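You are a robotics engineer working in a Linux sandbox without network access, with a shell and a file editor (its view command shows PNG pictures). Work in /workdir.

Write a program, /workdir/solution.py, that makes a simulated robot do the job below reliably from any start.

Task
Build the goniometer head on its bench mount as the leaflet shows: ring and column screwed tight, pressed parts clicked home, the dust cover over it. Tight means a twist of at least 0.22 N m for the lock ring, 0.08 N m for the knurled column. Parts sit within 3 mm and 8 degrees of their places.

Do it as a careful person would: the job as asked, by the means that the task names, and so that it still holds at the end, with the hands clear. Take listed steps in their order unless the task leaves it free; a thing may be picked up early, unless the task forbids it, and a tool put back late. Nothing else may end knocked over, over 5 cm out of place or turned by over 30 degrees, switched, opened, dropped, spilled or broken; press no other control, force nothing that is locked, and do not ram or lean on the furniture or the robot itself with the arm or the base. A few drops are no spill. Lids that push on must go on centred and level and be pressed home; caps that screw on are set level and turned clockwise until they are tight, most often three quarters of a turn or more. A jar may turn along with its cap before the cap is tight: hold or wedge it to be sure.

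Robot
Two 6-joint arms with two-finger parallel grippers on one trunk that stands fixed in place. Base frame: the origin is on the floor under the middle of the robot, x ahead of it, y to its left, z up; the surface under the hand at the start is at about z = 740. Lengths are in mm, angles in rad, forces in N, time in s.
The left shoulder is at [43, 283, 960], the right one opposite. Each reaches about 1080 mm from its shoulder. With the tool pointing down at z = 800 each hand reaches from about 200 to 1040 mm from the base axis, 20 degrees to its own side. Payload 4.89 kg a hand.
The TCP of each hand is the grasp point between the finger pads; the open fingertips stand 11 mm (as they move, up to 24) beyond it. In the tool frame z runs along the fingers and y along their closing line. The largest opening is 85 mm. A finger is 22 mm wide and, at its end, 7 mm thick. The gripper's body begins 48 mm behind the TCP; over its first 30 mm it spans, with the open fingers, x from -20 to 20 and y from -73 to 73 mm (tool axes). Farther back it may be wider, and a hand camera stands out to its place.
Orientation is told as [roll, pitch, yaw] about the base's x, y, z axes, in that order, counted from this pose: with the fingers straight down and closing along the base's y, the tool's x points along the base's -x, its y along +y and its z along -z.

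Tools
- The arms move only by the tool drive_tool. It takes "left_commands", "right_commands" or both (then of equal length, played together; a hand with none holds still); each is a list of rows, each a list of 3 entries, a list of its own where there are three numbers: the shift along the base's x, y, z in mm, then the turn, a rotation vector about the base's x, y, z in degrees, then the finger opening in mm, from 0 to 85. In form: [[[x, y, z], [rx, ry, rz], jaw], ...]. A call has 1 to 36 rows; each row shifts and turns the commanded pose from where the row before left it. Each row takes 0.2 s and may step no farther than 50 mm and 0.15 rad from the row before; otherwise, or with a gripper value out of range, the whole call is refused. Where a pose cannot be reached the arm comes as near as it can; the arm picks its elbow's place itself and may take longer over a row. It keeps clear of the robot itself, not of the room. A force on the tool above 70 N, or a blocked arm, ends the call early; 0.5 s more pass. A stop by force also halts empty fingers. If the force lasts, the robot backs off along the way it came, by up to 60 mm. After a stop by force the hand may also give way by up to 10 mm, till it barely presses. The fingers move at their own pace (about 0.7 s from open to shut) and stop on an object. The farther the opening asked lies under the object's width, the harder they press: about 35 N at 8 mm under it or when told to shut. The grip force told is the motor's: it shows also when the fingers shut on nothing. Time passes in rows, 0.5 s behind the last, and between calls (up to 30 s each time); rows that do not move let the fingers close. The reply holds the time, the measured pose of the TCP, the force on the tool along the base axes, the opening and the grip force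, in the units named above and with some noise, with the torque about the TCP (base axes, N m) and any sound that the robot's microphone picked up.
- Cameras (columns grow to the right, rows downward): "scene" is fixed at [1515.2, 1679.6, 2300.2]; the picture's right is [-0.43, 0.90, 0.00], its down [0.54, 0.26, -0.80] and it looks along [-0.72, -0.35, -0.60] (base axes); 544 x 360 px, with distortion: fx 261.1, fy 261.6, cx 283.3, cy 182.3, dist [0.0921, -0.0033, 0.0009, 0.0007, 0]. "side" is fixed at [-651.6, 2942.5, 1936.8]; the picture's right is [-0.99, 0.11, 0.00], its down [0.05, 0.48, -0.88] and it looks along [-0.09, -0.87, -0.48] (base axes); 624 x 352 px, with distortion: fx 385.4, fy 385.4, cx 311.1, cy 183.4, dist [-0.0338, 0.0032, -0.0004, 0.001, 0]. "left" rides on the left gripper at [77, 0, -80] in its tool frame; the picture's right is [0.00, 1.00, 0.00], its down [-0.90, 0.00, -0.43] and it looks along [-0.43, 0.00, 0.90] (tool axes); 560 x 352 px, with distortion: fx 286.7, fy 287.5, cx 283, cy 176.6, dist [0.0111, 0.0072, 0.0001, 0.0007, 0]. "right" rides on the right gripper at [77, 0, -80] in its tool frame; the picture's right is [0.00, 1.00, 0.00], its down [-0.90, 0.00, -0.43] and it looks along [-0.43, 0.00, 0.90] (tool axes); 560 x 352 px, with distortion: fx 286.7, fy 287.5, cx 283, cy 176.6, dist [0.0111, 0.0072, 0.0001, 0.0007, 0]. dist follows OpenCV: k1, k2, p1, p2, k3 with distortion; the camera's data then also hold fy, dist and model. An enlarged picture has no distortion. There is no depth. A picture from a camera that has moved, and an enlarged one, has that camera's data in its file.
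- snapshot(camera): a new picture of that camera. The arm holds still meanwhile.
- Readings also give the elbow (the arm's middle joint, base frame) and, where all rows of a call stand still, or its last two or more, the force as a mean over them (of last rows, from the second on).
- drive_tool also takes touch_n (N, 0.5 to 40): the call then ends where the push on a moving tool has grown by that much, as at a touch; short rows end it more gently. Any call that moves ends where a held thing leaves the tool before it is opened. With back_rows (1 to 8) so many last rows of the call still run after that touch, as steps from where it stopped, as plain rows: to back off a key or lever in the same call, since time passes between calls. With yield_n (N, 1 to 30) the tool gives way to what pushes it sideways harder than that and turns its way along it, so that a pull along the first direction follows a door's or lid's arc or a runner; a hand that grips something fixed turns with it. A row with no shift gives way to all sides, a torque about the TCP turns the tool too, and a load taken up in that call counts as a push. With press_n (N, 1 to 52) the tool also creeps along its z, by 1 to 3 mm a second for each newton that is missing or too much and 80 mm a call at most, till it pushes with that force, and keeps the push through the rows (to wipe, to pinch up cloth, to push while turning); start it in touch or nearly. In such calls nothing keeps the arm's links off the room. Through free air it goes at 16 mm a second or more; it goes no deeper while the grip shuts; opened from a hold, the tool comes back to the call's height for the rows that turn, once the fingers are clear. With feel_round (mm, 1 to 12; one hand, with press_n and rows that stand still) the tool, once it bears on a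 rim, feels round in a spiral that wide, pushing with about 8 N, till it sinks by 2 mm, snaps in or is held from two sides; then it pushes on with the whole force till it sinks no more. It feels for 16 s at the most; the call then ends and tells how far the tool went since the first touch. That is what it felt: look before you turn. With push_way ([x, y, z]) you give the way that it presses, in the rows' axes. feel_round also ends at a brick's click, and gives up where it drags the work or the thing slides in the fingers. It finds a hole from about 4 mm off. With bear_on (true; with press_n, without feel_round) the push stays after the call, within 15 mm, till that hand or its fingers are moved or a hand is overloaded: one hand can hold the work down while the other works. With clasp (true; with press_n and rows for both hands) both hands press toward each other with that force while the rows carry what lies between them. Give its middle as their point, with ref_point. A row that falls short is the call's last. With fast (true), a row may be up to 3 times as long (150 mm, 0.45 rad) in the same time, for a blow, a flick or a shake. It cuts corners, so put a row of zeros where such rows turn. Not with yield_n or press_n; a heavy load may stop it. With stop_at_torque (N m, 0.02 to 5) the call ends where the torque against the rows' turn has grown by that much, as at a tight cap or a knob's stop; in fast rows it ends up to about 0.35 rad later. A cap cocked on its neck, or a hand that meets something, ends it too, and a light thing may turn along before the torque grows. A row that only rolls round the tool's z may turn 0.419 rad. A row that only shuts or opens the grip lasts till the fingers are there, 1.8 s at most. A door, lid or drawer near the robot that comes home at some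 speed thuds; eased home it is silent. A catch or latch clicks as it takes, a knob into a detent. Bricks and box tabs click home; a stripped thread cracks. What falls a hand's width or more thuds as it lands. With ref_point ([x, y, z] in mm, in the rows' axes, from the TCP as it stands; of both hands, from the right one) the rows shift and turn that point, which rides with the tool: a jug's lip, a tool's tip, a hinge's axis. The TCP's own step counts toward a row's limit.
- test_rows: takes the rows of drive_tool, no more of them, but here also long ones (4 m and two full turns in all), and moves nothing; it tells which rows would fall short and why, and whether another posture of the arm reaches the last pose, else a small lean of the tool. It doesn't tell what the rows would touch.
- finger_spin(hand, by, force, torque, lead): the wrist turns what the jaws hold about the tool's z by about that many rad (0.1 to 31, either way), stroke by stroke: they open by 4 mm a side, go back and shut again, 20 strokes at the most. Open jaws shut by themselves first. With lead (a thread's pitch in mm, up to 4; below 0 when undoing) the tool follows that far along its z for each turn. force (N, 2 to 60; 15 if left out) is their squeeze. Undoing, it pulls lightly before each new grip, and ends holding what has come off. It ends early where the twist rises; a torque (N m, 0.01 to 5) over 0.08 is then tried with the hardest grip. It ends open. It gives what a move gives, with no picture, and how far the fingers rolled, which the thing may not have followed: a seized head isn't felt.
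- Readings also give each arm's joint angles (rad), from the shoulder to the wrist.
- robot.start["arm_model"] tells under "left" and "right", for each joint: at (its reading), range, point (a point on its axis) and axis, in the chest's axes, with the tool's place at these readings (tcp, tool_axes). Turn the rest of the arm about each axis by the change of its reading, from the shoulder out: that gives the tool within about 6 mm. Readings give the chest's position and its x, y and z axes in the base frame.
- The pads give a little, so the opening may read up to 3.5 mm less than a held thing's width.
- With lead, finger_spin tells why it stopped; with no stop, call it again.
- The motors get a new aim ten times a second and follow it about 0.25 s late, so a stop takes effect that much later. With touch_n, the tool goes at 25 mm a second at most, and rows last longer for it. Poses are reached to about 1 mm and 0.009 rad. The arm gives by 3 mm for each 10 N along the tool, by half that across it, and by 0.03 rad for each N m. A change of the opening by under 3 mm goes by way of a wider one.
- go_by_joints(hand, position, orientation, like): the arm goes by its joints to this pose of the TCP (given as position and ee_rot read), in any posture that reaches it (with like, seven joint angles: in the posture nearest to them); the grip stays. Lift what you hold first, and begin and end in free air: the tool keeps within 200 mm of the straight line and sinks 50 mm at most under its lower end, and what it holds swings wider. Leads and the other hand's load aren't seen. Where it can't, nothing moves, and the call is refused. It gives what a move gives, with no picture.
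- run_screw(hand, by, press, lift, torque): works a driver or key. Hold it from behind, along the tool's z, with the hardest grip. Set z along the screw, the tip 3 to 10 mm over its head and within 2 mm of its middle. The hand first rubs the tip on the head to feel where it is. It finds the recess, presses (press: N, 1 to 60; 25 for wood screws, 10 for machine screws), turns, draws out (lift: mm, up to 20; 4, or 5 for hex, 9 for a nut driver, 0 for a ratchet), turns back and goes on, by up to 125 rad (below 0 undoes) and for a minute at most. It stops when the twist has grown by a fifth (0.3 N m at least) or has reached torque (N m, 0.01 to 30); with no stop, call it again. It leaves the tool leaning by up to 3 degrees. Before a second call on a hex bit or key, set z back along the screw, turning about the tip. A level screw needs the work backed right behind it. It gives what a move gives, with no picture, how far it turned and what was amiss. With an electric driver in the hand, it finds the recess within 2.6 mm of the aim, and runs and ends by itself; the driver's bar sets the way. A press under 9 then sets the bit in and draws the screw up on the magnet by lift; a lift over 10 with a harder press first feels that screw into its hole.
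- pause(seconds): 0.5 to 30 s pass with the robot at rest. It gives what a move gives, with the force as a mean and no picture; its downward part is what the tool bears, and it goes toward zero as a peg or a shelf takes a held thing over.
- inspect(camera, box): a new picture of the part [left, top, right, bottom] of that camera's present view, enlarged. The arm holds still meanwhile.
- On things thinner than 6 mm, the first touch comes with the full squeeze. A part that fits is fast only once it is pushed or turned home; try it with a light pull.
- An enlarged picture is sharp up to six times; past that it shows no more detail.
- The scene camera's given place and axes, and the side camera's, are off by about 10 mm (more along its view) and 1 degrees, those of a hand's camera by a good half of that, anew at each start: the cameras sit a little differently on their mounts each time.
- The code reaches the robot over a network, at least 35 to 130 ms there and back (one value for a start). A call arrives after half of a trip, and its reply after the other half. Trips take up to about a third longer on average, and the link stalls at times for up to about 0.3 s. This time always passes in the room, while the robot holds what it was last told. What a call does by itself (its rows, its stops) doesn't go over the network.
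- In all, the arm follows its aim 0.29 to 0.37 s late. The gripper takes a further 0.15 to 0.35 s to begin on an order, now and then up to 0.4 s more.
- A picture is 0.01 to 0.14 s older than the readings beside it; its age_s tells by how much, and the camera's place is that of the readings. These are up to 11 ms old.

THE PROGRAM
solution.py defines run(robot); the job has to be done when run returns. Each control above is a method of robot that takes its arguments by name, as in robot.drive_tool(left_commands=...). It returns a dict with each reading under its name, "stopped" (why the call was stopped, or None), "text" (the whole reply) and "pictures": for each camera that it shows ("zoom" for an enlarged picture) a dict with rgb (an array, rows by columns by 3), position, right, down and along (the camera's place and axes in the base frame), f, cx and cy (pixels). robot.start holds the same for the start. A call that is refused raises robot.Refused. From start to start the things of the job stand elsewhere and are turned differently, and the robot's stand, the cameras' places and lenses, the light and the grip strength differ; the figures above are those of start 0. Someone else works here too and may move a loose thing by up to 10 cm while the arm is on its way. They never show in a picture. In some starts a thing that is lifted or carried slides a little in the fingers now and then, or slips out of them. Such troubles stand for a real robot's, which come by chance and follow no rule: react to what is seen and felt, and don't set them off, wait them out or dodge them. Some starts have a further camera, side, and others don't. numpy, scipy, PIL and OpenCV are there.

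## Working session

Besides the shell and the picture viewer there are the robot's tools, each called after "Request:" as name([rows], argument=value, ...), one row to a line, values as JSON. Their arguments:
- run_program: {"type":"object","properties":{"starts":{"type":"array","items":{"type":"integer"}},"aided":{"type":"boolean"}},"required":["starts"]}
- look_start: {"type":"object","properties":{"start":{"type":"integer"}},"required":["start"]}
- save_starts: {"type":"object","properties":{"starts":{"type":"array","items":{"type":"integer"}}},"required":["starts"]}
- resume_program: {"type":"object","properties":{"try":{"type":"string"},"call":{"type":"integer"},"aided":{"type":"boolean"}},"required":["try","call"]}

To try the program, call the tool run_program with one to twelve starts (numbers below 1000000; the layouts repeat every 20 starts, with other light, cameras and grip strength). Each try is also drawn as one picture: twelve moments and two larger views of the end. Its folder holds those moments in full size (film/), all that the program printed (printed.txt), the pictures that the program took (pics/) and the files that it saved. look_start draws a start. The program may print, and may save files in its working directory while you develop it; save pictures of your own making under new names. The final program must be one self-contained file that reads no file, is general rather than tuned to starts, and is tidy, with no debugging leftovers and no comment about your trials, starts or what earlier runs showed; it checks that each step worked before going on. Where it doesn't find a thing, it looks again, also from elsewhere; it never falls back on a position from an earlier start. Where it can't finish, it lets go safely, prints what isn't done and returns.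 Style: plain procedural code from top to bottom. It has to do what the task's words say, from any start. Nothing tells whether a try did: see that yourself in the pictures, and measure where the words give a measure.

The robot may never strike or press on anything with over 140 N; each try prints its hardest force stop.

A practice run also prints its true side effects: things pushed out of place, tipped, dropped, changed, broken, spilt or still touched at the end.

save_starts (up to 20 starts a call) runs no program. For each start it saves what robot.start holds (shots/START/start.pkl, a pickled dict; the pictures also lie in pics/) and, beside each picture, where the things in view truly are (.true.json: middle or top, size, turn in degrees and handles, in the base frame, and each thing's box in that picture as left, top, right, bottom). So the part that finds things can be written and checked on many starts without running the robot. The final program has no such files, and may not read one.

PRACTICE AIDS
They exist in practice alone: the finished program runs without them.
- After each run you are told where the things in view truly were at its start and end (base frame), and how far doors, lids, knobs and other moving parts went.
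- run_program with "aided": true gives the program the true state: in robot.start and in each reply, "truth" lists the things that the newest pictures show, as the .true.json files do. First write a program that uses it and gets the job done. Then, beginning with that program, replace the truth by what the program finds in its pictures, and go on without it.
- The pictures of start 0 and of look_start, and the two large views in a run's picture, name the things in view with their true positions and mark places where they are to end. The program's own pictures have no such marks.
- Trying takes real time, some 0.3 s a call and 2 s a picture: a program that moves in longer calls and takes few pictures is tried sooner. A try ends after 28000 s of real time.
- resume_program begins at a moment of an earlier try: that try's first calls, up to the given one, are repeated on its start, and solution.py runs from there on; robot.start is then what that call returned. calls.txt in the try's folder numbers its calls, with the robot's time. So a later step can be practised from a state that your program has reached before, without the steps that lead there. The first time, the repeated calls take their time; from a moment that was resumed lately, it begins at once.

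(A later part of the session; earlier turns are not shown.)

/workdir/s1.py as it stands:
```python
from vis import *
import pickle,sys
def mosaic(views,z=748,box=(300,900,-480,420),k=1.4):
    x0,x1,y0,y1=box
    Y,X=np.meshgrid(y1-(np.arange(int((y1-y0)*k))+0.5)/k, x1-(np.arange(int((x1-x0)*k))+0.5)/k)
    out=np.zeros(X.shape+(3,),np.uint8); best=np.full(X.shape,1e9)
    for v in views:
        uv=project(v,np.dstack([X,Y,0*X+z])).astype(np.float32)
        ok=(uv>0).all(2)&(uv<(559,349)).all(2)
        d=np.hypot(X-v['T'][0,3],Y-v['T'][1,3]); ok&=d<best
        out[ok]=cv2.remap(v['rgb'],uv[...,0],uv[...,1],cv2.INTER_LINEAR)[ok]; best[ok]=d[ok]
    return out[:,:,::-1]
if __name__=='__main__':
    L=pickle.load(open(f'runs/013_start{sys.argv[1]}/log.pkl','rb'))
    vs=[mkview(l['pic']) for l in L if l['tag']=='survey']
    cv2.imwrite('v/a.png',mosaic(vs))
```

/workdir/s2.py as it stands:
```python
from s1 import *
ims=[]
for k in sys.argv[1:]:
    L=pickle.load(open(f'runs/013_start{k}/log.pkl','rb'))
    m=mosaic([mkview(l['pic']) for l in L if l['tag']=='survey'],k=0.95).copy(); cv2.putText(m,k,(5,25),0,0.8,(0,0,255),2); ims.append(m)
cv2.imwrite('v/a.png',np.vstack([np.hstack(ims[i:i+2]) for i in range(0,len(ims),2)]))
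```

```bash
cd /workdir && cat src/e_looking.py src/f_handling.py
```

```text
# ---------------------------------------------------------------- looking

ORDER = ("base", "ring", "rail", "lower", "pin1", "upper", "pin2", "column", "cup", "sample", "cover")
ALIKE = (("cover",), ("sample",), ("lower",), ("upper",), ("ring", "column"), ("pin", "cup"), ("base", "rail"))
leads = []       # sightings from the last survey that have not been looked into
false_leads = []   # places where there was nothing to grip


def picture(hand, box):
    ask("inspect", camera=hand, box=[int(round(edge)) for edge in box])
    return view_of(now["pictures"]["zoom"], pose_of(hand), seating[hand], now[hand + "_opening"])


def look_at(hand, points, border):
    """An enlarged picture that holds these points and a border (mm) round them."""
    lens = now["lenses"][hand]
    height, width = lens["rgb"].shape[:2]
    points = put(inv(pose_of(hand) @ CAMERA @ seating[hand]), np.reshape(points, (-1, 3)))
    depths = points[:, 2:].clip(30)
    pixels = np.vstack([(points[:, :2] + side * border) / depths * lens["f"] + (lens["cx"], lens["cy"]) for side in (-1, 1)])
    half = np.array([1.6, 1]) * np.clip(max(np.ptp(pixels, axis=0) / [1.6, 1]), height / 6, height - 4) / 2
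    middle = np.clip((pixels.min(0) + pixels.max(0)) / 2, half, (width, height) - half)
    return picture(hand, np.r_[middle - half, middle + half])


def middle_of(name, T):
    return put(T, SHAPES[kind_of(name)]["middle"])


def photograph_table(variant):
    """Pictures from high above: per place its hand, a wide view and four enlarged tiles."""
    shots = []
    for x in (687, 437):
        for hand in SIDE:
            dx, dy = ((0, 0), (55, 50), (-40, 130))[variant % 3]
            travel(hand, frame(x + dx, SIDE[hand] * (200 + dy), 1060) @ DOWN, 85)
        for hand in SIDE:
            height, width = now["lenses"][hand]["rgb"].shape[:2]
            tiles = [picture(hand, (u, v, u + 184, v + 115)) for v in (0, 115) for u in (99, 283)]
            shots.append((hand, picture(hand, (0, 0, width, height - 2)), stitched(tiles)))
    return shots


def calibrate_camera(hand):
    """Looks at the mount from several places to learn how the camera sits on the gripper."""
    make_way_for(hand)
    s, views = SIDE[hand], []
    for x, y, z, yaw in ((-90, 130, 260, 0), (10, 0, 260, 0), (0, -130, 260, 0), (0, 0, 105, 60), (0, 0, 85, -30), (0, 0, 85, -120)):
        goal = frame(*built["mount"][:3, 3]) @ frame(x, s * y, z, s * yaw) @ DOWN
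        travel(hand, cleared(hand, goal, 15), 85, lowest=830)
        views.append(look_at(hand, put(built["mount"], ring_of(12) * 55 + [0, 0, 12]), 12))
    offset, mount, match = calibrate(views, built["mount"])
    if match > 0.4:
        seating[hand], built["mount"] = seating[hand] @ offset, mount
    return match > 0.4


def note_place(name, T):
    for other in [other for other, there in loose.items() if norm(middle_of(other, there) - middle_of(name, T)) < 11]:
        del loose[other]
    loose[name] = T


def take_stock(shots):
    """Gives each missing part the best sighting that is not something else."""
    for kinds in ALIKE:
        wanted = [name for name in ORDER if kind_of(name) in kinds and name not in {**built, **loose}]
        views = [wide if kinds == ("cover",) else sharp for _, wide, sharp in shots]
        found = []
        for kind in dict.fromkeys(map(kind_of, wanted)):
            upright = sightings(kind, views, True)
            doubtful = SHAPES[kind]["radius"] < 20 or max([match for match, _, _ in upright], default=0) < 0.3
            found += upright + (sightings(kind, views, False) if doubtful else [])
        for match, kind, T in sorted(found, key=lambda f: -f[0]):
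            middle = middle_of(kind, T)
            if match > 0.08 and all(norm(middle - place) > 12 for place in false_leads):
                leads.append((kind, T))
                free = [name for name in wanted if kind_of(name) == kind and name not in loose]
                if free and all(norm(middle - middle_of(*other)) > 0.75 * (SHAPES[kind]["radius"] + 10) for other in loose.items()):
                    loose[free[0]] = T


def survey(variant):
    loose.clear()
    leads.clear()
    take_stock(photograph_table(variant))


def get_bearings():
    """Finds the mount, calibrates both cameras on it and maps the table."""
    for variant in range(3):
        shots = photograph_table(variant)
        mounts = sightings("mount", [view for shot in shots for view in shot[1:]], True)
        if not mounts:
            continue
        built["mount"] = scenery["board"] = max(mounts, key=lambda f: f[0])[2]
        covers = sightings("cover", [wide for _, wide, _ in shots], True)
        if covers:
            loose["cover"] = max(covers, key=lambda f: f[0])[2]
        before = dict(seating)
        if all(calibrate_camera(hand) or calibrate_camera(hand) for hand in SIDE):
            for hand, *views in shots:
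                for view in views:
                    view["T"] = view["T"] @ inv(before[hand]) @ seating[hand]
            find_scenery([view for shot in shots for view in shot[1:]])
            loose.clear()
            take_stock(shots)
            return True
    return False


def view_from_above(hand, point, size, offsets):
    """A picture of a spot from the first of these places that is in reach and has a free sight of it."""
    cloud, choices = obstacles(), []
    for (x, y), z in itertools.product(offsets, (990, 1045)):
        goal = frame(point[0] + x, point[1] + y * SIDE[hand], z) @ DOWN
        if clearance(goal, outline(hand, 85), cloud) > 12 and arm_fits(hand, goal, cloud):
            eye = (goal @ CAMERA)[:3, 3]
            along = (cloud[:, :3] - point) @ (eye - point) / norm(eye - point)
            aside = norm(np.cross(cloud[:, :3] - point, eye - point), axis=1) / norm(eye - point)
            choices.append((((along > 25) & (aside < size) & (cloud[:, 2] > point[2] + 12)).any(), len(choices), goal))
            if not choices[-1][0]:
                break
    if not choices:
        raise Setback("there is no place to look from")
    travel(hand, min(choices)[2], 85)
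    return look_at(hand, point, size + 16)


def identify(kind, T):
    """Looks closely at a sighting from two sides. Returns the kind and pose of what lies there, or None."""
    point, size = middle_of(kind, T), SHAPES[kind]["radius"]
    hand = "left" if point[1] > 0 else "right"
    make_way_for(hand)
    views = [view_from_above(hand, point, size, offsets) for offsets in (
        ((-60, -90), (-60, 90), (-85, 0), (40, -170), (40, 170)), ((30, 30), (0, 60), (-30, 60), (-70, 80)))][::-1]
    wanted = {kind_of(name) for name in ORDER if name not in built}
    found = []
    for other in next(kinds for kinds in ALIKE if kind in kinds):
        if other in wanted:
            upright = sightings(other, views, True, point, True)
            doubtful = SHAPES[other]["radius"] < 20 or max([match for match, _, _ in upright], default=0) < 0.3
            found += upright + (sightings(other, views, False, point, True) if doubtful else [])
    found = [f for f in found if norm(middle_of(f[1], f[2]) - point) < size + 8]
    match, kind, T = max(found, key=lambda f: f[0], default=(0, None, None))
    if match < 0.12:
        return None
    return kind, T if kind == "cover" else likeliest(kind, T, views, RESTING)[0]


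def find(name):
    """Makes sure where a loose part lies, searching the table anew if it is not where it was."""
    kind = kind_of(name)
    for variant in range(4):
        places = [loose.pop(name)] if name in loose else []
        places += [T for other, T in leads if other == kind]
        for _ in range(3):
            if not places:
                break
            place = middle_of(kind, places[0])
            there = {other: loose.pop(other) for other in list(loose) if norm(middle_of(other, loose[other]) - place) < 11}
            seen = identify(kind, places[0])
            places = [T for T in places if norm(middle_of(kind, T) - place) > 20]
            leads[:] = [lead for lead in leads if norm(middle_of(*lead) - place) > 20]
            if seen and seen[0] == kind:
                return note_place(name, seen[1])
            if seen:
                note_place(next(other for other in ORDER[::-1] if kind_of(other) == seen[0]), seen[1])
            else:
                loose.update(there)
        if variant == 3:
            raise LookupError(name)
        survey(variant + now["surveys"])


# ---------------------------------------------------------------- picking up and putting down

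# Where a part can be pinched: the turn of the fingers on it (None: any), its width, the middle of the two faces,
# their half length, their lowest and highest z, and the usual height of the fingertips.
GRIPS = dict(
    base=[(None, 26, (0, 0), 0, 6, 23, 8)],
    ring=[(None, 50, (0, 0), 0, 0, 16.5, 4.5)],
    rail=[(90, 30, (0, 0), 20, 0, 7, 1), (0, 50, (0, 5), 15, 0, 7, 1)],
    lower=[(90, 50, (-5, 0), 15, 0, 12, 2.5), (0, 30, (-5, 0), 25, 0, 12, 2.5)],
    upper=[(0, 30, (0, 0), 15, 0, 12, 2.5), (90, 30, (0, 0), 15, 5, 12, 2.5)],
    pin=[(None, 12, (0, 0), 0, 6.7, 29.2, 19.5)],
    column=[(None, 21.6, (0, 0), 0, 13, 23.2, 14)],
    cup=[(None, 18, (0, 0), 0, 0.5, 13.5, 2)],
    sample=[(None, 12, (0, 0), 0, 0.7, 11, 4)],
    cover=[(None, 20, (0, 0), 0, 141, 159, 146)],
)
SHIFTS = np.arange(-21.0, 22)
IN_FINGERS = (2, 1, 2, 0.005, 0.2, 0.005)   # a fit's slack, in the tool frame, for a part between the pads


def depth_limits(tool, boxes, cloud):
    """For each shift along the tool's x, how far the tool must stay back along its z (below zero) to touch nothing."""
    x, y, z = put(inv(tool), cloud[:, :3]).T
    berth, limits = cloud[:, 3], np.zeros(len(SHIFTS))
    for x0, x1, y0, y1, z0, z1 in boxes:
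        k = (y > y0 - berth) & (y < y1 + berth) & (z < z1 + berth) & (z > z0 - 45) & (x > x0 - 30) & (x < x1 + 30)
        hit = np.abs(x[k] - SHIFTS[:, None] - (x0 + x1) / 2) < (x1 - x0) / 2 + berth[k]
        limits = np.minimum(limits, np.where(hit, z[k] - z1 - berth[k], 0).min(1, initial=0))
    corners = (put(tool, corners_of(boxes)) + SHIFTS[:, None, None, None] * tool[:3, 0]).reshape(-1, 3)
    gaps = (corners[:, 2] - ground(corners)).reshape(len(SHIFTS), -1, 8).min(2) - np.where(np.arange(len(boxes)) < 4, 1.2, 8)
    return np.minimum(limits, gaps.min(1) / -tool[2, 2])


def holds(kind, T):
    """The ways to hold a part from above: tool pose in the part's frame, width, face points in the tool frame, lean."""
    level = math.degrees(math.atan2(T[2, 1], T[2, 0]))
    for turn, width, (x, y), half, low, high, tips in GRIPS[kind]:
        faces = np.array([(s, 0, z) for s in np.arange(-half, half + 1, 2) for z in np.arange(low + 0.25, high, 0.5)])
        for yaw in level + np.arange(0, 360, 15) if turn is None else (turn, turn + 180):
            for lean in range(-180, 180, 15):
                tool = frame(z=tips + 7) @ pitched(lean) @ DOWN @ frame(z=7 - fingertip(width))
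                grip = frame(x, y, 0, yaw) @ tool
                if (T @ grip)[2, 2] < -0.45 and abs((T @ grip)[2, 1]) < 0.52:
                    yield grip, width, put(inv(tool), faces), lean


def firmness(faces, width, depths):
    """For each shift, how much of a part's faces lies well between the pads; 1 is plenty."""
    between = (np.abs(faces[:, 0] - SHIFTS[:, None]) < 9.8) & (faces[:, 2] - depths[:, None] < fingertip(width) - 1.2)
    return np.minimum(between.sum(1) / (16 if len(faces) < 50 else 90), 1)


def plan(name, goals, berths=1.0):
    """The best hold that is free at the part and along one of the goals, each a cost and poses that end at it.

    Returns hand, grip, width, opening and goal, or None.
    """
    kind, T = kind_of(name), loose[name]
    cloud = obstacles(name) * [1, 1, 1, berths]
    here, there = (cloud[norm(cloud[:, :3] - P[:3, 3], axis=1) < 400] for P in (T, goals[0][1][-1]))
    own, options, known = put(T, skin(SHAPES[kind])), [], {}
    for grip, width, faces, lean in holds(kind, T):
        tool = T @ grip
        wider = own[np.abs(put(inv(tool), own)[:, 1]) > width / 2 + 0.5]
        for gap in (12, 6):
            depths = depth_limits(tool, hand_boxes(width + gap, width), np.vstack([here, np.c_[wider, np.full(len(wider), 1.5)]]))
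            for cost, poses in goals if firmness(faces, width, depths).max() > 0.4 else ():
                end = poses[-1] @ grip
                key = (width, *end.round(1).ravel())
                if end[2, 2] > -0.33:
                    continue
                if key not in known:
                    known[key] = np.min([depth_limits(P @ grip, hand_boxes(width + 7, width), there) for P in poses], axis=0)
                both = np.minimum(depths, known[key])
                firm = firmness(faces, width, both)
                costs = 40 * (1 - firm) + 0.3 * np.abs(SHIFTS) + 999 * (firm < 0.4)
                best = costs.argmin()
                cost += costs[best] + 0.3 * abs(lean) + (12 - gap)
                cost += sum(tilt_of(P @ DOWN) ** 2 / 150 + 0.02 * abs(yaw_of(P @ DOWN)) for P in (tool, end))
                for hand in SIDE if cost < 999 else ():
                    options.append((cost - 0.05 * SIDE[hand] * T[1, 3], hand, grip @ frame(SHIFTS[best], 0, both[best]),
                                    width, width + gap, poses[-1]))
    fits = {}
    for _, hand, grip, width, opening, goal in sorted(options, key=lambda option: option[0]):
        for tool in (T @ grip, goal @ grip, at_least(T @ grip, 950), frame(z=60) @ goal @ grip):
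            key = (hand, *tool[:3, :3].round(1).ravel(), *(tool[:3, 3] // 25))
            if key not in fits:
                fits[key] = arm_fits(hand, tool, cloud)
            if not fits[key]:
                break
        else:
            return hand, grip, width, opening, goal
    return None


def free_spot(name):
    """A flat place in easy reach, as far as can be from everything else."""
    mount, cloud, radius = built["mount"], obstacles(name)[::4], 45 if name == "cover" else SHAPES[kind_of(name)]["radius"] + 8
    low, tall = (cloud[cloud[:, 2] > BOARD_Z + height, :2] for height in (0.5, 60))
    best, spot = -math.inf, None
    for x, y in itertools.product(np.arange(400, mount[0, 3] + 120, 20), np.arange(-340, 341, 20)):
        point = np.array([x, y, 0.0])
        heights = ground(point + ring_of(12) * radius)
        if np.ptp(heights) == 0 and heights[0] <= BOARD_Z:
            worth = min(norm(low - (x, y), axis=1).min(), radius + 45) - 0.04 * norm(loose[name][:2, 3] - (x, y))
            if name == "cover":
                worth += 0.5 * min(norm(mount[:2, 3] - (x, y)), 230)
            else:
                worth += 0.2 * norm(tall - (x, y), axis=1).min(initial=250) - 0.06 * abs(y) - 0.06 * abs(x - 540)
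            if worth > best:
                best, spot = worth, frame(x, y, heights[0])
    return spot


def load_view(hand):
    """An enlarged picture of the held part, with the camera placed in the tool frame."""
    tool = pose_of(hand)
    view = look_at(hand, put(tool @ held["pose"], SHAPES[kind_of(held["name"])]["points"]), 6)
    return dict(view, T=inv(tool) @ view["T"], blockers=[(hulls, inv(tool) @ B) for hulls, B in view["blockers"]])


def check_load(hand):
    """Looks whether the held part has slid in the fingers, and takes note of how it sits now."""
    shape, view, before = SHAPES[kind_of(held["name"])], load_view(hand), held["looks"]
    middle, down = put(before, shape["middle"]), -pose_of(hand)[2, :3]
    slid = [frame(*(down * far)) @ turned([0, pitch, 0], middle) @ before for far in (-5, 0, 5, 10) for pitch in (-0.2, 0, 0.2)]
    tries = [fit(shape, T, [view], IN_FINGERS) for T in [before] + [T for _, T in locate(shape, slid, view, 9, 0.3)[:3]]]
    looks, match = max(tries, key=lambda f: f[1] + 0.04 * (f is tries[0]))
    moved = np.abs(project(view, put(looks, shape["points"])) - project(view, put(before, shape["points"]))).mean()
    if match > 0.3 and moved * norm(middle - view["T"][:3, 3]) / view["f"] > 0.15:
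        held.update(pose=looks @ inv(before) @ held["pose"], looks=looks)


def withdraw(hand, opening):
    """Opens the fingers and backs off."""
    held.clear()
    set_jaw(hand, min(opening, 85))
    move(hand, aim[hand] @ frame(z=-24), step=6)


def pick(name, hand, grip, width, opening):
    """Grips a part and lifts it. False, with the hand empty, if it lies another way round than it seemed."""
    kind, planned = kind_of(name), loose[name]
    shape, slack = SHAPES[kind], (20, 20, 0.3, 0.03, 0.03, 0.1) if kind == "cover" else RESTING
    make_way_for(hand)
    travel(hand, planned @ grip @ frame(z=-40), opening)
    view = look_at(hand, put(planned, shape["points"]), 10)
    T, match = max((likeliest(kind, T, [view], slack) for T in (planned, locate(shape, [planned], view, 7, 0.4)[0][1])),
                   key=lambda f: f[1])
    if match < (0.2 if kind == "cover" else 0.36):
        raise Setback("it is not where it was")
    loose[name] = T
    if norm(rotation_of(inv(planned) @ T)) > 0.3:
        return False

    tool = T @ grip
    move(hand, tool @ frame(z=-14), step=15, rest=2)
    home_in(hand, tool @ frame(z=-14), (0, 0, 20), 0.5)
    if not move(hand, aim[hand] @ frame(z=14), step=4, rest=2, touch_n=4):
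        if put(inv(tool), pose_of(hand)[:3, 3])[2] < -3:
            raise Setback("the fingers met something")
        move(hand, aim[hand] @ frame(z=-0.7), rest=2)
    set_jaw(hand, 0)
    if not -4 < now[hand + "_opening"] - width < 2.5:
        false_leads.extend([middle_of(name, T)] * (now[hand + "_opening"] < 3))
        withdraw(hand, opening)
        raise Setback("the fingers did not close on it")

    x, _, z = put(inv(pose_of(hand)), tool[:3, 3])
    held.update(name=name, hand=hand, width=width, pose=frame(x, 0, z) @ inv(grip), origin=T)
    view = load_view(hand)
    pose, match = likeliest(kind, held["pose"], [view], (2, 1, 0.01, 0.005, 0.03, 0.005))
    if match > 0.3:
        if norm(rotation_of(inv(held["pose"]) @ pose)) > 0.35:
            loose[name] = pose_of(hand) @ pose
            withdraw(hand, opening)
            return False
        held["pose"] = pose
    held["looks"] = fit(shape, held["pose"], [view], IN_FINGERS)[0]
    del loose[name]
    shift(hand, 24 * UP, step=6)
    return True


def put_down(hand, goal):
    """Sets the held part down gently in this pose and lets go of it."""
    name = held["name"]
    travel(hand, frame(z=22) @ goal @ inv(held["pose"]))
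    check_load(hand)
    move(hand, frame(z=6) @ goal @ inv(held["pose"]), step=8, rest=1)
    shift(hand, -9 * UP, step=1.5, rest=2, touch_n=2.5)
    relax(hand)
    loose[name] = pose_of(hand) @ held["pose"]
    withdraw(hand, held["width"] + 7)


def set_aside(name):
    """Moves a part to a free place, upright if that can be done, else on its side. False if it can't be gripped."""
    spot = free_spot(name)
    ways = resting_ways(kind_of(name))
    if kind_of(name) in ROUND:
        ways = [ways[0]] + [turned(np.radians(spin) * lying[:3, 2], lying[:3, 3]) @ lying for lying in ways[1:2] for spin in range(0, 360, 15)]
    goals = [(0 if way is ways[0] else 80 - 60 * way[2, 2], [spot @ frame(yaw=yaw) @ way]) for way in ways for yaw in range(0, 360, 45)]
    chosen = plan(name, goals) or plan(name, goals, 0.4)
    if chosen and pick(name, *chosen[:4]):
        put_down(chosen[0], chosen[4])
    return chosen is not None
```

```bash
cd /workdir && cat src/g_assembly.py; cat dev.py p1.py lay.py par.sh short.sh; ls runs
```

```text
# ---------------------------------------------------------------- building the head

# For each part: what it sits on, its pose there, and two heights above that seat: where it first meets the head,
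# and where it stops unless it is screwed in. Last, the force (N) to press it with.
SEATS = dict(
    base=("mount", frame(z=32), 6, 0, 6), ring=("mount", frame(z=26), 18, 4, 5), rail=("base", frame(z=24), 6, 0, 18),
    lower=("rail", frame(z=7), 0, 0, 0), pin1=("rail", frame(0, 21.5, 1), 5, 0, 14),
    upper=("lower", frame(z=12), 0, 0, 0), pin2=("lower", frame(-21.5, 0, 6), 5, 0, 14),
    column=("upper", frame(z=12), 8, 4.5, 5), cup=("column", frame(z=24), 6, 0, 14),
    sample=("cup", frame(z=10), 4, 0, 3), cover=("mount", frame(z=12), 132, 0, 3),
)
CLICKING = ("rail", "pin1", "pin2", "cup")
RUNS = dict(lower=np.array([0, -1.0, 0]), upper=np.array([1.0, 0, 0]))   # the way that each slide is pushed on
RUN_IN = 33
TWISTS = dict(ring=(0.22, 0.35), column=(0.08, 0.16))   # N m: what is asked for, and what is aimed at
THREAD = 4 * 2 * np.pi


def seat_of(name):
    return built[SEATS[name][0]] @ SEATS[name][1]


def seat_goals(name):
    """The poses in which a part counts as fitted, each with the way that leads to it."""
    turn = 180 if name == "upper" else 15 if kind_of(name) in ROUND and name != "base" else 360
    before = [frame(*(-RUNS[name] * far)) for far in (RUN_IN, RUN_IN / 2)] if name in RUNS else []
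    return [(0, [seat_of(name) @ T @ frame(yaw=yaw) for T in before + [frame(z=SEATS[name][3])]]) for yaw in range(0, 360, turn)]


def head_top():
    return max(put(T, SHAPES[kind_of(name)]["points"])[:, 2].max() for name, T in built.items())


def screened(view, hand, name):
    """The view with the fitted parts and the load counted as things that hide the named one."""
    blockers = [(SHAPES[kind_of(other)]["hulls"], T) for other, T in built.items() if other != name]
    if held:
        blockers.append((SHAPES[kind_of(held["name"])]["hulls"], pose_of(hand) @ held["pose"]))
    gradients(view)
    return dict(view, blockers=view["blockers"] + blockers)


def measure_head(hand):
    """Looks where the mount and the parts on it stand now, since the mount can slide. Returns the picture."""
    mount, shape = built["mount"], SHAPES["mount"]
    view = look_at(hand, put(mount, [*(ring_of(8) * 50 + 12 * UP), (head_top() + 15 - BOARD_Z) * UP]), 8)
    seen = screened(view, hand, "mount")
    T, match = fit(shape, mount, [seen], (20, 20, 0.005, 1e-4, 1e-4, 0.1))
    for _, start in locate(shape, [mount @ frame(yaw=yaw) for yaw in range(-20, 21, 5)], seen, 25)[:2] if match < 0.5 else ():
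        T, match = max((T, match), fit(shape, start, [seen], (20, 20, 0.005, 1e-4, 1e-4, 0.1)), key=lambda f: f[1])
    for name in list(built):
        if name in ("base", "rail", "lower", "upper", "column", "cup"):
            slack = (0.3, 0.3, 0.002, 1e-4, 1e-4, 1e-4 if name in ("column", "cup") else 0.02)
            T, match = fit(SHAPES[name], built[name], [screened(view, hand, name)], slack, (1.5, 1, 0.6, 0.4, 0.4))
        elif name != "mount":
            continue
        if match > 0.3:
            change = T @ inv(built[name])
            for other in list(built)[list(built).index(name):]:
                built[other] = change @ built[other]
    return view


def hover(name, hand, spin):
    """Holds a part above and behind its seat, and measures both. Returns the pose in which it is to end."""
    goal = seat_of(name) @ spin
    tool = frame(z=max(head_top() + 12 - goal[2, 3], 25)) @ goal @ inv(held["pose"])
    away = (goal[:3, 3] - (tool @ CAMERA)[:3, 3]) * [1, 1, 0]
    tool = frame(*(away / norm(away) * (15 + np.abs(SHAPES[kind_of(name)]["points"][:, :2]).max()))) @ tool
    travel(hand, cleared(hand, tool, 6))
    check_load(hand)
    measure_head(hand)
    return seat_of(name) @ spin


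def bring(hand, pose, within=0.3, **options):
    """Takes the held part across to above a pose, then down to it, and sets its foot exactly."""
    tool = pose @ inv(held["pose"])
    move(hand, at_least(tool, aim[hand][2, 3]), step=15, rest=1)
    if move(hand, tool, step=8, rest=2, **options):
        home_in(hand, tool, held["pose"][:3, 3], within)


def short_of(hand, goal):
    """Where the held part's foot is, counted from the goal."""
    return put(pose_of(hand) @ held["pose"], (0, 0, 0)) - goal[:3, 3]


def insert(name, hand, spin):
    """Lowers a part onto its peg, thread or recess and presses it home. True once it is there."""
    _, _, entry, rest, push = SEATS[name]
    for attempt in range(4):
        goal, snaps = hover(name, hand, spin), now["snaps"]
        if kind_of(name) == "pin":
            away = (goal[:3, 3] - built[SEATS[name][0]][:3, 3]) * [1, 1, 0]
            bring(hand, frame(*(0.9 * away / norm(away) + 15 * UP)) @ goal, 0.5)
            shift(hand, -7 * UP, step=2, touch_n=3)
        bring(hand, frame(z=entry + 3 - rest) @ goal)
        shift(hand, -(short_of(hand, goal)[2] + 1.2) * UP, step=5 if name == "cover" else 2, rest=2, touch_n=3)
        slack = 3.5 if name == "cover" else 1.3
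        if now["snaps"] == snaps and (name in CLICKING or short_of(hand, goal)[2] > slack):
            feel = dict(feel_round=2.5) if attempt > 0 and short_of(hand, goal)[2] > slack else {}
            drive(hand, [], 8, press_n=max(push, 9) if feel else push, push_way=[0, 0, -1], **feel)
        if name in ("base", "rail") and now["snaps"] == snaps and 1.3 < short_of(hand, goal)[2] < 4.8:
            for degrees in (6, -12, 18, -24):
                wiggle = turned(np.radians(degrees) * UP, goal[:3, 3]) @ aim[hand]
                drive(hand, way(hand, aim[hand], wiggle, 1, 0.02), press_n=push, push_way=[0, 0, -1], stop_at_torque=0.12)
                if short_of(hand, goal)[2] < 1.3:
                    break
        relax(hand)
        if now["snaps"] > snaps:
            return True
        check_load(hand)
        if short_of(hand, goal)[2] < (0.8 if name in CLICKING else slack):
            return True
        shift(hand, (entry + 6 - rest - short_of(hand, goal)[2]) * UP, step=4)
    return False


def slide_on(name, hand, spin):
    """Sets a slide down in front of its dovetail and pushes it along to the wall. True once it is there."""
    for attempt in range(3):
        goal = hover(name, hand, spin)
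        run = seat_of(name)[:3, :3] @ RUNS[name]
        start = frame(*(-RUN_IN * run)) @ goal
        bring(hand, frame(z=3) @ start)
        shift(hand, -(short_of(hand, goal)[2] + 1.5 * attempt) * UP, step=1, rest=2, touch_n=3)
        relax(hand)
        for left in (22, 14, 7, 2.5, 1, 0, -1, -2, -3):
            shift(hand, (-short_of(hand, goal) @ run - left) * run, step=3, rest=3)
            push = -force_on(hand) @ run
            if push > (4.5 if short_of(hand, goal) @ run > -1.3 else 7):
                break
            relax(hand, across=run)
        relax(hand)
        if short_of(hand, goal) @ run > -1.3:
            return True
        shift(hand, -(short_of(hand, start) @ run + 1) * run, step=3)
    return False


def where_on_head(name, hand):
    """Looks at a part that has been let go on the head. Returns its offset from its seat, or None if it isn't there."""
    held_at = seat_of(name)[:3, 3] + 12 * UP
    turn = yaw_of(aim[hand] @ DOWN) if tilt_of(aim[hand] @ DOWN) < 20 else 0
    top = max(head_top(), held_at[2] + SHAPES[kind_of(name)]["points"][:, 2].max() - 12)
    travel(hand, cleared(hand, frame(*held_at[:2], top + 45, turn) @ frame(-10) @ DOWN, 6), 85, lowest=830)
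    view = screened(measure_head(hand), hand, name)
    shape, seat = SHAPES[kind_of(name)], seat_of(name)
    if name in RUNS:
        starts, slack = [frame(*(-far * RUNS[name])) for far in range(0, RUN_IN + 3, 3)], (1, 1, 0.005, 1e-4, 1e-4, 0.02)
    else:
        starts, slack = [frame(z=z) for z in (0, 2, 4, 6, 8)], (0.01, 0.01, 2, 1e-4, 1e-4, 0.02)
    T, match = max((fit(shape, seat @ start, [view], slack, (1.5, 1, 0.6, 0.5)) for start in starts), key=lambda f: f[1])
    return put(inv(seat), T[:3, 3]) if match > 0.3 else None


def nudge_home(name, hand, offset):
    """Pushes a slide, or presses a part that clicks, the rest of its way with the shut fingers."""
    T = seat_of(name) @ frame(*offset)
    top = SHAPES[kind_of(name)]["points"][:, 2].max() if name != "rail" else 12
    if name in RUNS:
        tool = T @ frame(*(-27 * RUNS[name] + 4 * UP), 90 * (name == "upper")) @ DOWN @ frame(z=-fingertip(0))
    else:
        tool = T @ frame(z=top + 4) @ DOWN @ frame(z=-fingertip(0))
    travel(hand, frame(z=20) @ tool, 0, lowest=830)
    move(hand, tool, step=5, rest=2, touch_n=4)
    if name in RUNS:
        run = T[:3, :3] @ RUNS[name]
        shift(hand, (5 - offset @ RUNS[name]) * run, step=2, rest=2, touch_n=6)
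        shift(hand, -3 * run)
    else:
        shift(hand, -6 * UP, step=2, touch_n=3)
        drive(hand, [], 8, press_n=24, push_way=[0, 0, -1])
    shift(hand, 25 * UP, step=6)


def roll(hand, angle, step, lead=0.0, **options):
    """Turns the tool clockwise (rad) about its axis. Returns how far it went, and whether nothing stopped it."""
    before, count = now[hand + "_joint angles"][6], math.ceil(abs(angle) / step)
    poses = [aim[hand] @ frame(0, 0, lead * part / (2 * np.pi), math.degrees(part)) for part in np.linspace(0, angle, count + 1)[1:]]
    free = drive(hand, poses, **options)
    return SIDE[hand] * (before - now[hand + "_joint angles"][6]), free


def twist_on(hand):
    readings = [now[hand + "_moment"][2]]
    for _ in range(3):
        ask("pause", seconds=0.5)
        readings.append(now[hand + "_moment"][2])
    return np.mean(readings)


def screw_tight(name, hand):
    """Turns the ring or the column down its thread, stroke by stroke, until it takes the twist that is asked for."""
    (least, wanted), (_, width, _, _, _, _, tips), seat = TWISTS[name], GRIPS[name][0], seat_of(name)
    stop = 0.4 * wanted + 0.04
    tool = frame(*seat[:2, 3], seat[2, 3] + SEATS[name][3] + tips + fingertip(width), yaw_of(aim[hand] @ DOWN)) @ DOWN
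    travel(hand, frame(z=30) @ tool, width + 10, rest=0, lowest=830)
    move(hand, tool, step=5, rest=2, touch_n=4)
    home_in(hand, tool)
    done = 0.0
    while done < 2 * THREAD:
        set_jaw(hand, width + 8)
        roll(hand, SIDE[hand] * now[hand + "_joint angles"][6] - 2.88, 0.41)
        tool = frame(*tool[:2, 3], tool[2, 3] - min(done, THREAD) / (2 * np.pi), yaw_of(aim[hand] @ DOWN)) @ DOWN @ frame()
        move(hand, tool, rest=2)
        tool = frame(z=min(done, THREAD) / (2 * np.pi)) @ tool
        set_jaw(hand, 0)
        if abs(now[hand + "_opening"] - width) > 4:
            raise Setback("the fingers did not close on it")
        room = 5.7
        while room > 0.5:
            quick = done < THREAD - 3.5
            angle, free = roll(hand, min(room, THREAD - 3 - done) if quick else room, 0.41 if quick else 0.05, 1, stop_at_torque=stop)
            done, room = done + angle, room - angle
            twists = []
            while not free and room > 0.1 and len(twists) < 14 and (len(twists) < 7 or max(twists[-3:]) > 0.5 * least):
                angle, _ = roll(hand, 0.05, 0.05)
                done, room = done + angle, room - angle
                twists.append(twist_on(hand))
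                if twists[-1] > wanted or sorted([0, 0] + twists)[-3] > 1.2 * least and twists[-1] < max(twists[:-2], default=0):
                    roll(hand, -0.01, 0.05)
                    withdraw(hand, width + 10)
                    return True
            if quick and free:
                break
    withdraw(hand, width + 10)
    return False


def fit_on(name):
    """Finds a part, carries it to the head and makes it fast there. True once that is seen to be so."""
    sure, hand = False, None
    for attempt in range(9):
        try:
            if not sure:
                find(name)
            sure, hand = False, None
            chosen = plan(name, seat_goals(name))
            if chosen is None:
                if not set_aside(name):
                    neighbour = min(set(loose) - {name}, key=lambda other: gap_between(other, name), default=None)
                    if neighbour is None:
                        return False
                    find(neighbour)
                    set_aside(neighbour)
                continue
            if not pick(name, *chosen[:4]):
                sure = True
                continue
            hand, spin = chosen[0], inv(seat_of(name)) @ chosen[4]
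            if not (slide_on if name in RUNS else insert)(name, hand, spin):
                raise Setback("it would not go home")
            withdraw(hand, held["width"] + 7)
        except Setback as why:
            print(f"{name}: {why}")
            back_off()
        if hand and name not in loose and make_fast(name, hand):
            built[name] = seat_of(name)
            return True
    return False


def gap_between(name, other):
    return norm(loose[name][:2, 3] - loose[other][:2, 3]) - min(SHAPES[kind_of(name)]["radius"], 100)


def make_fast(name, hand):
    """Checks a part that has been let go on the head, and finishes what is left: pushing, pressing or screwing."""
    for attempt in range(3):
        offset = where_on_head(name, hand)
        if offset is None:
            return False
        if name in TWISTS:
            if screw_tight(name, hand):
                return True
        elif (-offset @ RUNS[name] < 0.9) if name in RUNS else offset[2] < (5 if name == "cover" else 2.2):
            return True
        elif name in RUNS or name in CLICKING:
            nudge_home(name, hand, offset)
    return False


def back_off():
    """After a setback: puts back what is still held, and lifts the hands clear."""
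    for hand in SIDE:
        try:
            if held.get("hand") == hand:
                shift(hand, 15 * UP, step=5)
                put_down(hand, held["origin"])
        except Setback:
            pass
        if aim[hand][2, 3] < 950:
            withdraw(hand, now[hand + "_opening"] + 8)
            move(hand, at_least(aim[hand], 950))


def run(robot):
    now.update(robot.start, robot=robot, lenses=robot.start["pictures"], snaps=0, surveys=1)
    for hand in SIDE:
        aim[hand], jaw[hand], seating[hand] = pose_of(hand), 85, np.eye(4)
    try:
        if get_bearings():
            for name in ORDER:
                if not fit_on(name):
                    break
    except (Setback, LookupError, robot.Refused) as why:
        print(f"Stopped: {why!r}")
        back_off()
    for hand in SIDE:
        move(hand, at_least(aim[hand], 1040))
    missing = [name for name in ORDER if name not in built]
    print("Not done: " + ", ".join(missing) if missing else "The head is built and covered.")
import glob,pickle,time,sys
exec(''.join(open(f).read() for f in sorted(glob.glob('/workdir/src/*.py'))))
np.set_printoptions(precision=2,suppress=True,linewidth=200)
if 'PAD' not in globals(): PAD=120
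CAM0=frame(77,0,-80); CAM0[:3,:3]=Rotation.from_matrix(np.array([[0,1,0],[-0.9028,0,-0.43],[-0.43,0,0.9028]]).T).as_matrix()
def vw(l,D=np.eye(4)):
    return view_of(l['pic'],l[l['hand']],D,l.get('open',(85,85))[l['hand']=='right'])
STARTS=(100,101,103,104,106,107,109,114,115,116,117,118)
def data(k): return pickle.load(open(f'/workdir/runs/013_start{k}/log.pkl','rb'))
def draw(items,view,k=1,gamma=0.7,flip=True):
    m=cv2.resize((255*(view['rgb'][:,:,::-1]/255.)**gamma).astype(np.uint8),None,fx=k,fy=k,interpolation=cv2.INTER_CUBIC)
    for shape,T in items:
        W,N,e,s=measure(shape,T,view,0.4)
        for (u,v),g in zip(project(view,W),s):
            cv2.circle(m,(int((u+0.5)*k*16-8),int((v+0.5)*k*16-8)),12,(0,255,0) if g>0.5 else (255,0,255),-1,cv2.LINE_AA,4)
    return m[::-1,::-1].copy() if flip else m
def ortho(view, T, box, scale=14, gamma=0.7, grid=5):
    x0,x1,y0,y1=box
    X,Y=np.meshgrid(x0+(np.arange(int((x1-x0)*scale))+0.5)/scale, y1-(np.arange(int((y1-y0)*scale))+0.5)/scale)
    uv=project(view,put(T,np.dstack([X,Y,0*X]))).astype(np.float32)
    m=cv2.remap(view['rgb'],uv[...,0],uv[...,1],cv2.INTER_CUBIC)[:,:,::-1]
    m=(255*(m/255.)**gamma).astype(np.uint8).copy(); o=m.copy()
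    for k in range(int(math.ceil(x0/grid))*grid,int(x1)+1,grid):
        u=int((k-x0)*scale); cv2.line(o,(u,0),(u,9999),(0,0,255),1); cv2.putText(m,str(k),(u+1,10),0,0.35,(255,0,0),1); cv2.putText(o,str(k),(u+1,10),0,0.35,(255,0,0),1)
    for k in range(int(math.ceil(y0/grid))*grid,int(y1)+1,grid):
        u=int((y1-k)*scale); cv2.line(o,(0,u),(9999,u),(0,0,255),1); cv2.putText(m,str(k),(1,u-1),0,0.35,(255,0,0),1); cv2.putText(o,str(k),(1,u-1),0,0.35,(255,0,0),1)
    return cv2.addWeighted(m,0.65,o,0.35,0)
from mont import mont
NAME={'base':'head base','ring':'lock ring','rail':'rail plate','lower':'lower slide','upper':'upper slide','pin':'stop pin','column':'knurled column','cup':'pin cup','sample':'orange sample pin','cover':'dust cover','mount':'bench mount'}
KIND={v:k for k,v in NAME.items()}
def truth_pose(t):
    n=KIND[t['name']]; o={'rail':(0,5),'lower':(-5,0)}.get(n,(0,0))
    return frame(*t['centre'][:2],t['foot_top_z'][0],t['yaw']+90)@frame(-o[0],-o[1])
def centre_of(kind,T):
    P=SHAPES[kind]['points']; return put(T,(P.min(0)+P.max(0))/2)
def survey(k,calibrated=True):
    L=data(k); Ds=pickle.load(open('/workdir/D.pkl','rb'))
    t=[vw(l,Ds[k,l['hand']] if calibrated else np.eye(4)) for l in L if l['tag']=='survey']
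    return L,[stitched(t[i:i+4]) for i in range(0,16,4)]
from dev import *
import lay
def setup(k):
    scenery.clear(); built.clear(); loose.clear(); held.clear()
    now.update(pickle.load(open(f'/workdir/shots/{k%20}/start.pkl','rb')))
    if k>=100: TR=data(k)[-1]['truth']
    else: TR=lay.truth(k)
    tr={t['name']:t for t in TR}; built['mount']=scenery['board']=truth_pose(tr['bench mount'])
    l=tr.get('goniometer head leaflet')
    scenery['leaflet']=frame(*l['centre'][:2],740,l['yaw']+90)@frame(-94) if l else built['mount']@frame(180,0,-8)
    n=0
    for t in TR:
        kind=KIND.get(t['name'])
        if not kind or kind=='mount': continue
        name=kind
        if kind=='pin':
            if any(norm(centre_of('pin',T)-t['centre'])<8 for o,T in loose.items() if 'pin' in o): continue
            n+=1; name+=str(n)
        sh=SHAPES[kind]
        if t['tilt']>60:
            T=frame(0,0,740,np.random.default_rng(k+SEED).uniform(0,360))@resting_ways(kind)[1]
        else: T=frame(0,0,t['foot_top_z'][0],t['yaw']+90)
        T=frame(*(np.array(t['centre'])-centre_of(kind,T))[:2])@T
        if 0<t['tilt']<60:
            T=min(tipped(sh,T,(1,2,4,6,9,12)),key=lambda T:abs(tilt_of(T)-t['tilt'])); T=frame(*(np.array(t['centre'])-centre_of(kind,T))[:2])@T
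        loose[name]=T
SEED=0
def desc(name,c):
    hand,grip,w,o,goal=c; T=loose[name]; a=T@grip; b=goal@grip; tip=put(grip,[0,0,fingertip(w)])
    return '%s w%d+%d tip%s y%d/%d%s'%(hand[0],w,o-w,tip.round(0).astype(int).tolist(),yaw_of(a@DOWN),yaw_of(b@DOWN),' lean%d/%d'%(tilt_of(a@DOWN),tilt_of(b@DOWN)) if tilt_of(a@DOWN)+tilt_of(b@DOWN)>2 else '')
if __name__=='__main__':
  for k in map(int,sys.argv[1:]):
    setup(k); o=[]
    for name in ORDER:
        if name in loose:
            t0=time.time(); c=plan(name,seat_goals(name))
            o.append(name+' '+(desc(name,c) if c else 'NONE')+(' %.0fs'%(time.time()-t0) if time.time()-t0>6 else '')); del loose[name]
        built[name]=seat_of(name)
    print(k,' | '.join(o).replace(', ',','),flush=True)
import json,glob,sys
def truth(k):
    T={}
    for f in sorted(glob.glob(f'shots/{k}/pics/*.true.json')):
        j=json.load(open(f)); j=j if isinstance(j,list) else j.get('things',j)
        for t in j: T[(t['name'],tuple(t['centre']))]=t
    return list(T.values())
if __name__=='__main__':
    for k in range(20):
        print(k,' '.join('%s(%d,%d,%d%s%s)'%(t['name'].split()[-1][:4] if 'slide' not in t['name'] and 'sample' not in t['name'] else t['name'][:3],*t['centre'][:2],t['foot_top_z'][0],',y%d'%t['yaw'] if t['name'] in('head base','rail plate','lower slide','upper slide') else '',',T%d'%t['tilt'] if t.get('tilt') else '') for t in sorted(truth(k),key=lambda t:t['name']) if 'board' not in t['name'] and 'leaflet' not in t['name']))
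#!/bin/bash
export OMP_NUM_THREADS=1 OPENBLAS_NUM_THREADS=1
s=$1; shift
timeout 540 python3 $s 100 101 103 104 106 107 "$@" > o1.txt 2>&1 &
timeout 540 python3 $s 109 114 115 116 117 118 "$@" > o2.txt 2>&1; wait; cat o1.txt o2.txt
#!/bin/bash
sed -e 's/stopped in row [0-9]* ([a-z]* hand): //; s/the force on the tool changed by as much as was asked.*/TOUCH/; s/; the commanded pose.*//; s/  */ /g; s/, / /g' "$@" | grep -v 'short left TOUCH\|short right TOUCH\|T bench' | cut -c1-210
002_start1
003_start1
004_start0
005_start11
006_start0
006_start1
006_start11
007_start16
007_start8
008_start19
009_start19
010_start19
011_start39
011_start59
011_start79
012_start39
012_start59
012_start79
013_start100
013_start101
013_start103
013_start104
013_start106
013_start107
013_start109
013_start114
013_start115
013_start116
013_start117
013_start118
014_start19
```

```bash
cd /workdir && wc -l solution.py s1.py s2.py lib*.py && grep -n "upper" s1.py s2.py solution.py | cut -c1-220; ls runs/014_start19 runs/014_start19/pics | head -30; head -5 runs/014_start19/calls.txt | cut -c1-200
```

```text
  147 solution.py
   16 s1.py
    6 s2.py
   40 lib0.py
   60 lib1.py
   73 lib2.py
  342 total
solution.py:62:NAME={'base':'head base','ring':'lock ring','rail':'rail plate','lower':'lower slide','upper':'upper slide','pin':'stop pin','column':'knurled column','cup':'pin cup','sample':'orange sample pin','cover':'
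solution.py:111:            if n=='upper': T=T@frame(yaw=180)
runs/014_start19:
calls.txt
film
film.png
log.pkl
log.txt
pics
printed.txt
solution.py

runs/014_start19/pics:
000_left.json
000_left.png
000_right.json
000_right.png
000_scene.json
000_scene.png
000_side.json
000_side.png
007_zoom.json
007_zoom.png
010_zoom.json
010_zoom.png
012_zoom.json
012_zoom.png
015_zoom.json
015_zoom.png
017_zoom.json
017_zoom.png
1 1.9 s drive_tool
2 3.3 s drive_tool
3 7.4 s drive_tool
4 8.9 s drive_tool
5 11.1 s drive_tool
```

```bash
cd /workdir && sed -n 60,147p solution.py | cut -c1-240; cat runs/014_start19/pics/007_zoom.json | head -c 700
```

```text
def save(): pickle.dump(LOG,open('log.pkl','wb'))
def tip(w): return np.interp(w,[0,12,20,30,40,50,60,85],[23.9,24.3,24.1,23.5,22.3,20.7,18.8,10.8])
NAME={'base':'head base','ring':'lock ring','rail':'rail plate','lower':'lower slide','upper':'upper slide','pin':'stop pin','column':'knurled column','cup':'pin cup','sample':'orange sample pin','cover':'dust cover','mount':'bench mount'}
OFF={'rail':(0,5),'lower':(-5,0)}
def truth(n,k=0):
    t=[t for t in S['truth'] if t['name']==NAME[n]][k]; o=OFF.get(n,(0,0))
    return frame((*t['centre'][:2],t['foot_top_z'][0]),yaw=t['yaw']+90)@frame((-o[0],-o[1],0))
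def tell(cam='scene',names=None):
    upd(S['robot'].snapshot(camera=cam))
    for t in S['truth']:
        if names is None or t['name'] in [NAME[n] for n in names]: print('    T',t['name'],t['centre'],t['foot_top_z'],'yaw',t['yaw'],'tilt',t['tilt'],{k:v for k,v in t.items() if k not in('name','centre','foot_top_z','yaw','tilt','size','b
def park(h):
    s=1 if h=='left' else -1
    p=AIM[h][:3,3].copy(); p[2]=max(p[2],1000); move(h,frame(p,AIM[h][:3,:3])); move(h,tool((450,s*380,1050)))
def yaw_of(T): return np.degrees(np.arctan2(T[1,0],T[0,0]))
def pick(h,T,w,at,yaw,extra=14):
    G=T@tool((at[0],at[1],at[2]+tip(w)),yaw)
    up=G.copy(); up[2,3]=990
    move(h,up,jaw=w+extra); move(h,frame((0,0,30))@G); move(h,G,step=10,settle=3)
    P=pose(h)
    grip(h,max(0,w-9)); show('grip',h)
    H=inv(P)@T; nominal=inv(G)@T; H[1,3]=nominal[1,3]; H[:3,:3]=nominal[:3,:3]
    shift(h,(0,0,20),step=10); move(h,up)
    return H
def over(h,H,T,dz,settle=3):
    G=T@inv(H); up=G.copy(); up[2,3]=990
    move(h,up); move(h,frame((0,0,dz+20))@G); move(h,frame((0,0,dz))@G,step=10,settle=settle); home_in(h,frame((0,0,dz))@G)
def part(h,H,T0): 
    T=inv(T0)@pose(h)@H; return np.r_[T[:3,3],np.degrees(Rot.from_matrix(T[:3,:3]).as_rotvec())]
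def brief(tag,h,H,T0):
    print(tag,'t%.1f'%S['clock'],part(h,H,T0),'F',S[h+'_contact_force'],'M',S[h+'_moment'],'op',S[h+'_opening'],S[h+'_grip_force'],'|',' '.join(l for l in S['text'].split('\n') if not l.startswith(('left_','right_','clock','chest','left joi
def step(h,d,n=1,hold=3,**kw):
    r=drive(h,[[np.array(d)/n,Z,JAW[h]]]*n+[[Z,Z,JAW[h]]]*hold,**kw)
    AIM[h]=frame(d)@AIM[h]
    if r['stopped']: AIM[h]=pose(h)
def down(h,H,T,lim=30,dz=1.0,n=30):
    for i in range(n):
        step(h,(0,0,-dz)); brief(' dn',h,H,T)
        if S[h+'_contact_force'][2]>lim or S['stopped']: break
def release(h,w,extra=10):
    AIM[h]=pose(h) if False else AIM[h]
    grip(h,w+extra); shift(h,(0,0,30),step=10)
    p=AIM[h][:3,3].copy(); p[2]=990; move(h,frame(p,AIM[h][:3,:3]))
def fetch(h,n,w,at,yaw,k=0,round_=False,extra=14,squeeze=12):
    for i in range(3):
        tell(names=[]); 
        if not any(t['name']==NAME[n] for t in S['truth']): tell(h,names=[])
        T=truth(n,k)
        if round_: T=frame(T[:3,3])
        y=yaw
        if not round_ and abs((yaw_of(T)+y+180)%360-180)>90:
            if n=='upper': T=T@frame(yaw=180)
            else: y=yaw+180
        G=T@tool((at[0],at[1],at[2]+tip(w)),y)
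        up=G.copy(); up[2,3]=990
        move(h,up,jaw=w+extra); move(h,frame((0,0,30))@G); move(h,G,step=10,settle=3)
        P=pose(h)
        grip(h,max(0,w-squeeze)); show('grip '+n,h)
        H=inv(P)@T; nominal=inv(G)@T; H[1,3]=nominal[1,3]; H[:3,:3]=nominal[:3,:3]
        shift(h,(0,0,20),step=10); move(h,up,step=30,settle=2)
        if S[h+'_grip_force']>3: return H
        print('LOST',n)
def turn(h,deg,n=1,hold=3,dz=0,**kw):
    r=drive(h,[[[0,0,dz/n],[0,0,deg/n],JAW[h]]]*n+[[Z,Z,JAW[h]]]*hold,**kw)
    AIM[h][:3,:3]=frame(yaw=deg)[:3,:3]@AIM[h][:3,:3]; AIM[h][2,3]+=dz
    if r['stopped']: AIM[h]=pose(h)
def press(h,H,T,n,rows=8,**kw):
    drive(h,[[Z,Z,JAW[h]]]*rows,press_n=n,**kw); brief(' press%g'%n,h,H,T); AIM[h]=pose(h)
def pull(h,H,T,n=4):
    for i in range(n):
        step(h,(0,0,1.5)); brief(' up',h,H,T)
    for i in range(n+4):
        step(h,(0,0,-1.5)); brief(' dn',h,H,T)
        if S[h+'_contact_force'][2]>4: break
def run(robot):
    begin(robot)
    P=np.array([560,-130,1000.])
    move('right',tool(P,0),settle=3)
    A=tool(Z,-90,-(90-25.5)); A[:3,3]=P+[0,0,110]-put(A@CAM,[0,0,420])
    move('left',frame((0,120,60))@AIM['left']); move('left',A,settle=3); show('left','left')
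    for yaw,jaw in ((0,85),(90,85),(90,50),(90,15),(180,15)):
        move('right',tool(P,yaw),jaw=jaw,settle=6)
        zoom('left',P+[0,0,110],440,(yaw,jaw))
    print(robot.test_rows(right_commands=[[[0,0,0],[0,0,170],50]]))
    print(robot.test_rows(right_commands=[[[0,0,0],[0,0,-300],50],[[100,0,-100],[0,50,0],50]]))
    print(robot.test_rows(right_commands=[[[-450,0,0],[0,0,0],50]]))
    print(robot.test_rows(right_commands=[[[0,0,0],[0,0,-180],50],[[0,500,0],[0,0,0],50]]))
    save()
{"position": [559.8, 290.6, 1109.5], "right": [1.0, -0.0036, -0.0042], "down": [0.0042, -0.0027, 1.0], "along": [-0.0036, -1.0, -0.0027], "f": 367.0, "cx": 280.4, "cy": 173.8, "age_s": 0.043}
```

```bash
cd /workdir && grep -n "upper" runs/012_start39/solution.py runs/011_start39/solution.py runs/010_start19/solution.py | grep -v NAME= | cut -c1-260; grep -n -A22 "def run" runs/012_start39/solution.py | cut -c1-200 | head -70
```

```text
runs/012_start39/solution.py:111:            if n=='upper': T=T@frame(yaw=180)
runs/012_start39/solution.py:186:    H=fetch(h,'upper',30,(-11,0,2.5),0,squeeze=30)
runs/012_start39/solution.py:192:    release(h,30,6); tell(names=['upper','pin'])
runs/012_start39/solution.py:197:    release(h,12,8); tell(names=['pin','upper'])
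runs/012_start39/solution.py:200:    T=mountframe('upper')@frame((0,0,87)); T=frame(T[:3,3])
runs/011_start39/solution.py:159:    H=fetch(h,'upper',30,(-13,0,2.5),0,squeeze=30)
runs/011_start39/solution.py:166:    release(h,30,6); tell(names=['upper','pin'])
runs/011_start39/solution.py:171:    release(h,12,8); tell(names=['pin','upper'])
157:def run(robot):
158-    begin(robot); park('right'); h='left'
159-    H=fetch(h,'base',26,(0,0,8),90,squeeze=26)
160-    T=mountframe()@frame((0,0,32))
161-    over(h,H,T,9); brief('over',h,H,T); touch(h,H,T,-1); press(h,H,T,12); unload(h,H,T)
162-    release(h,26); tell(names=['base'])
163-    H=fetch(h,'ring',50,(0,0,5),0,round_=True,squeeze=50)
164-    T=mountframe()@frame((0,0,26))
165-    over(h,H,T,38); move(h,frame((0,0,-29))@AIM[h],step=8); touch(h,H,T,0); step(h,(0,0,-1))
166-    spin(h,H,T,50,8,0.12,23,'ring')
167-    for i in range(14):
168-        turn(h,-2,hold=1); m=[]
169-        for j in range(3): drive(h,[[Z,Z,0]]); m.append(S[h+'_moment'][2])
170-        print('  tight',part(h,H,T)[5],m)
171-    tell(names=['ring','mount'])
172-    release(h,50,12)
173-    H=fetch(h,'rail',30,(0,0,1),90,squeeze=30)
174-    T=mountframe('base')@frame((0,0,56))
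175-    over(h,H,T,9); touch(h,H,T,-1); press(h,H,T,18); unload(h,H,T)
176-    release(h,30); tell(names=['rail'])
177-    H=fetch(h,'lower',50,(-5,0,2.5),90,squeeze=50)
178-    T=mountframe('base')@frame((0,0,63),yaw=yaw_of(truth('rail'))-yaw_of(truth('base')))
179-    over(h,H,T@frame((0,33,0)),3); touch(h,H,T@frame((0,33,0)),-2,2); step(h,(0,0,0.3)); brief('on',h,H,T)
```

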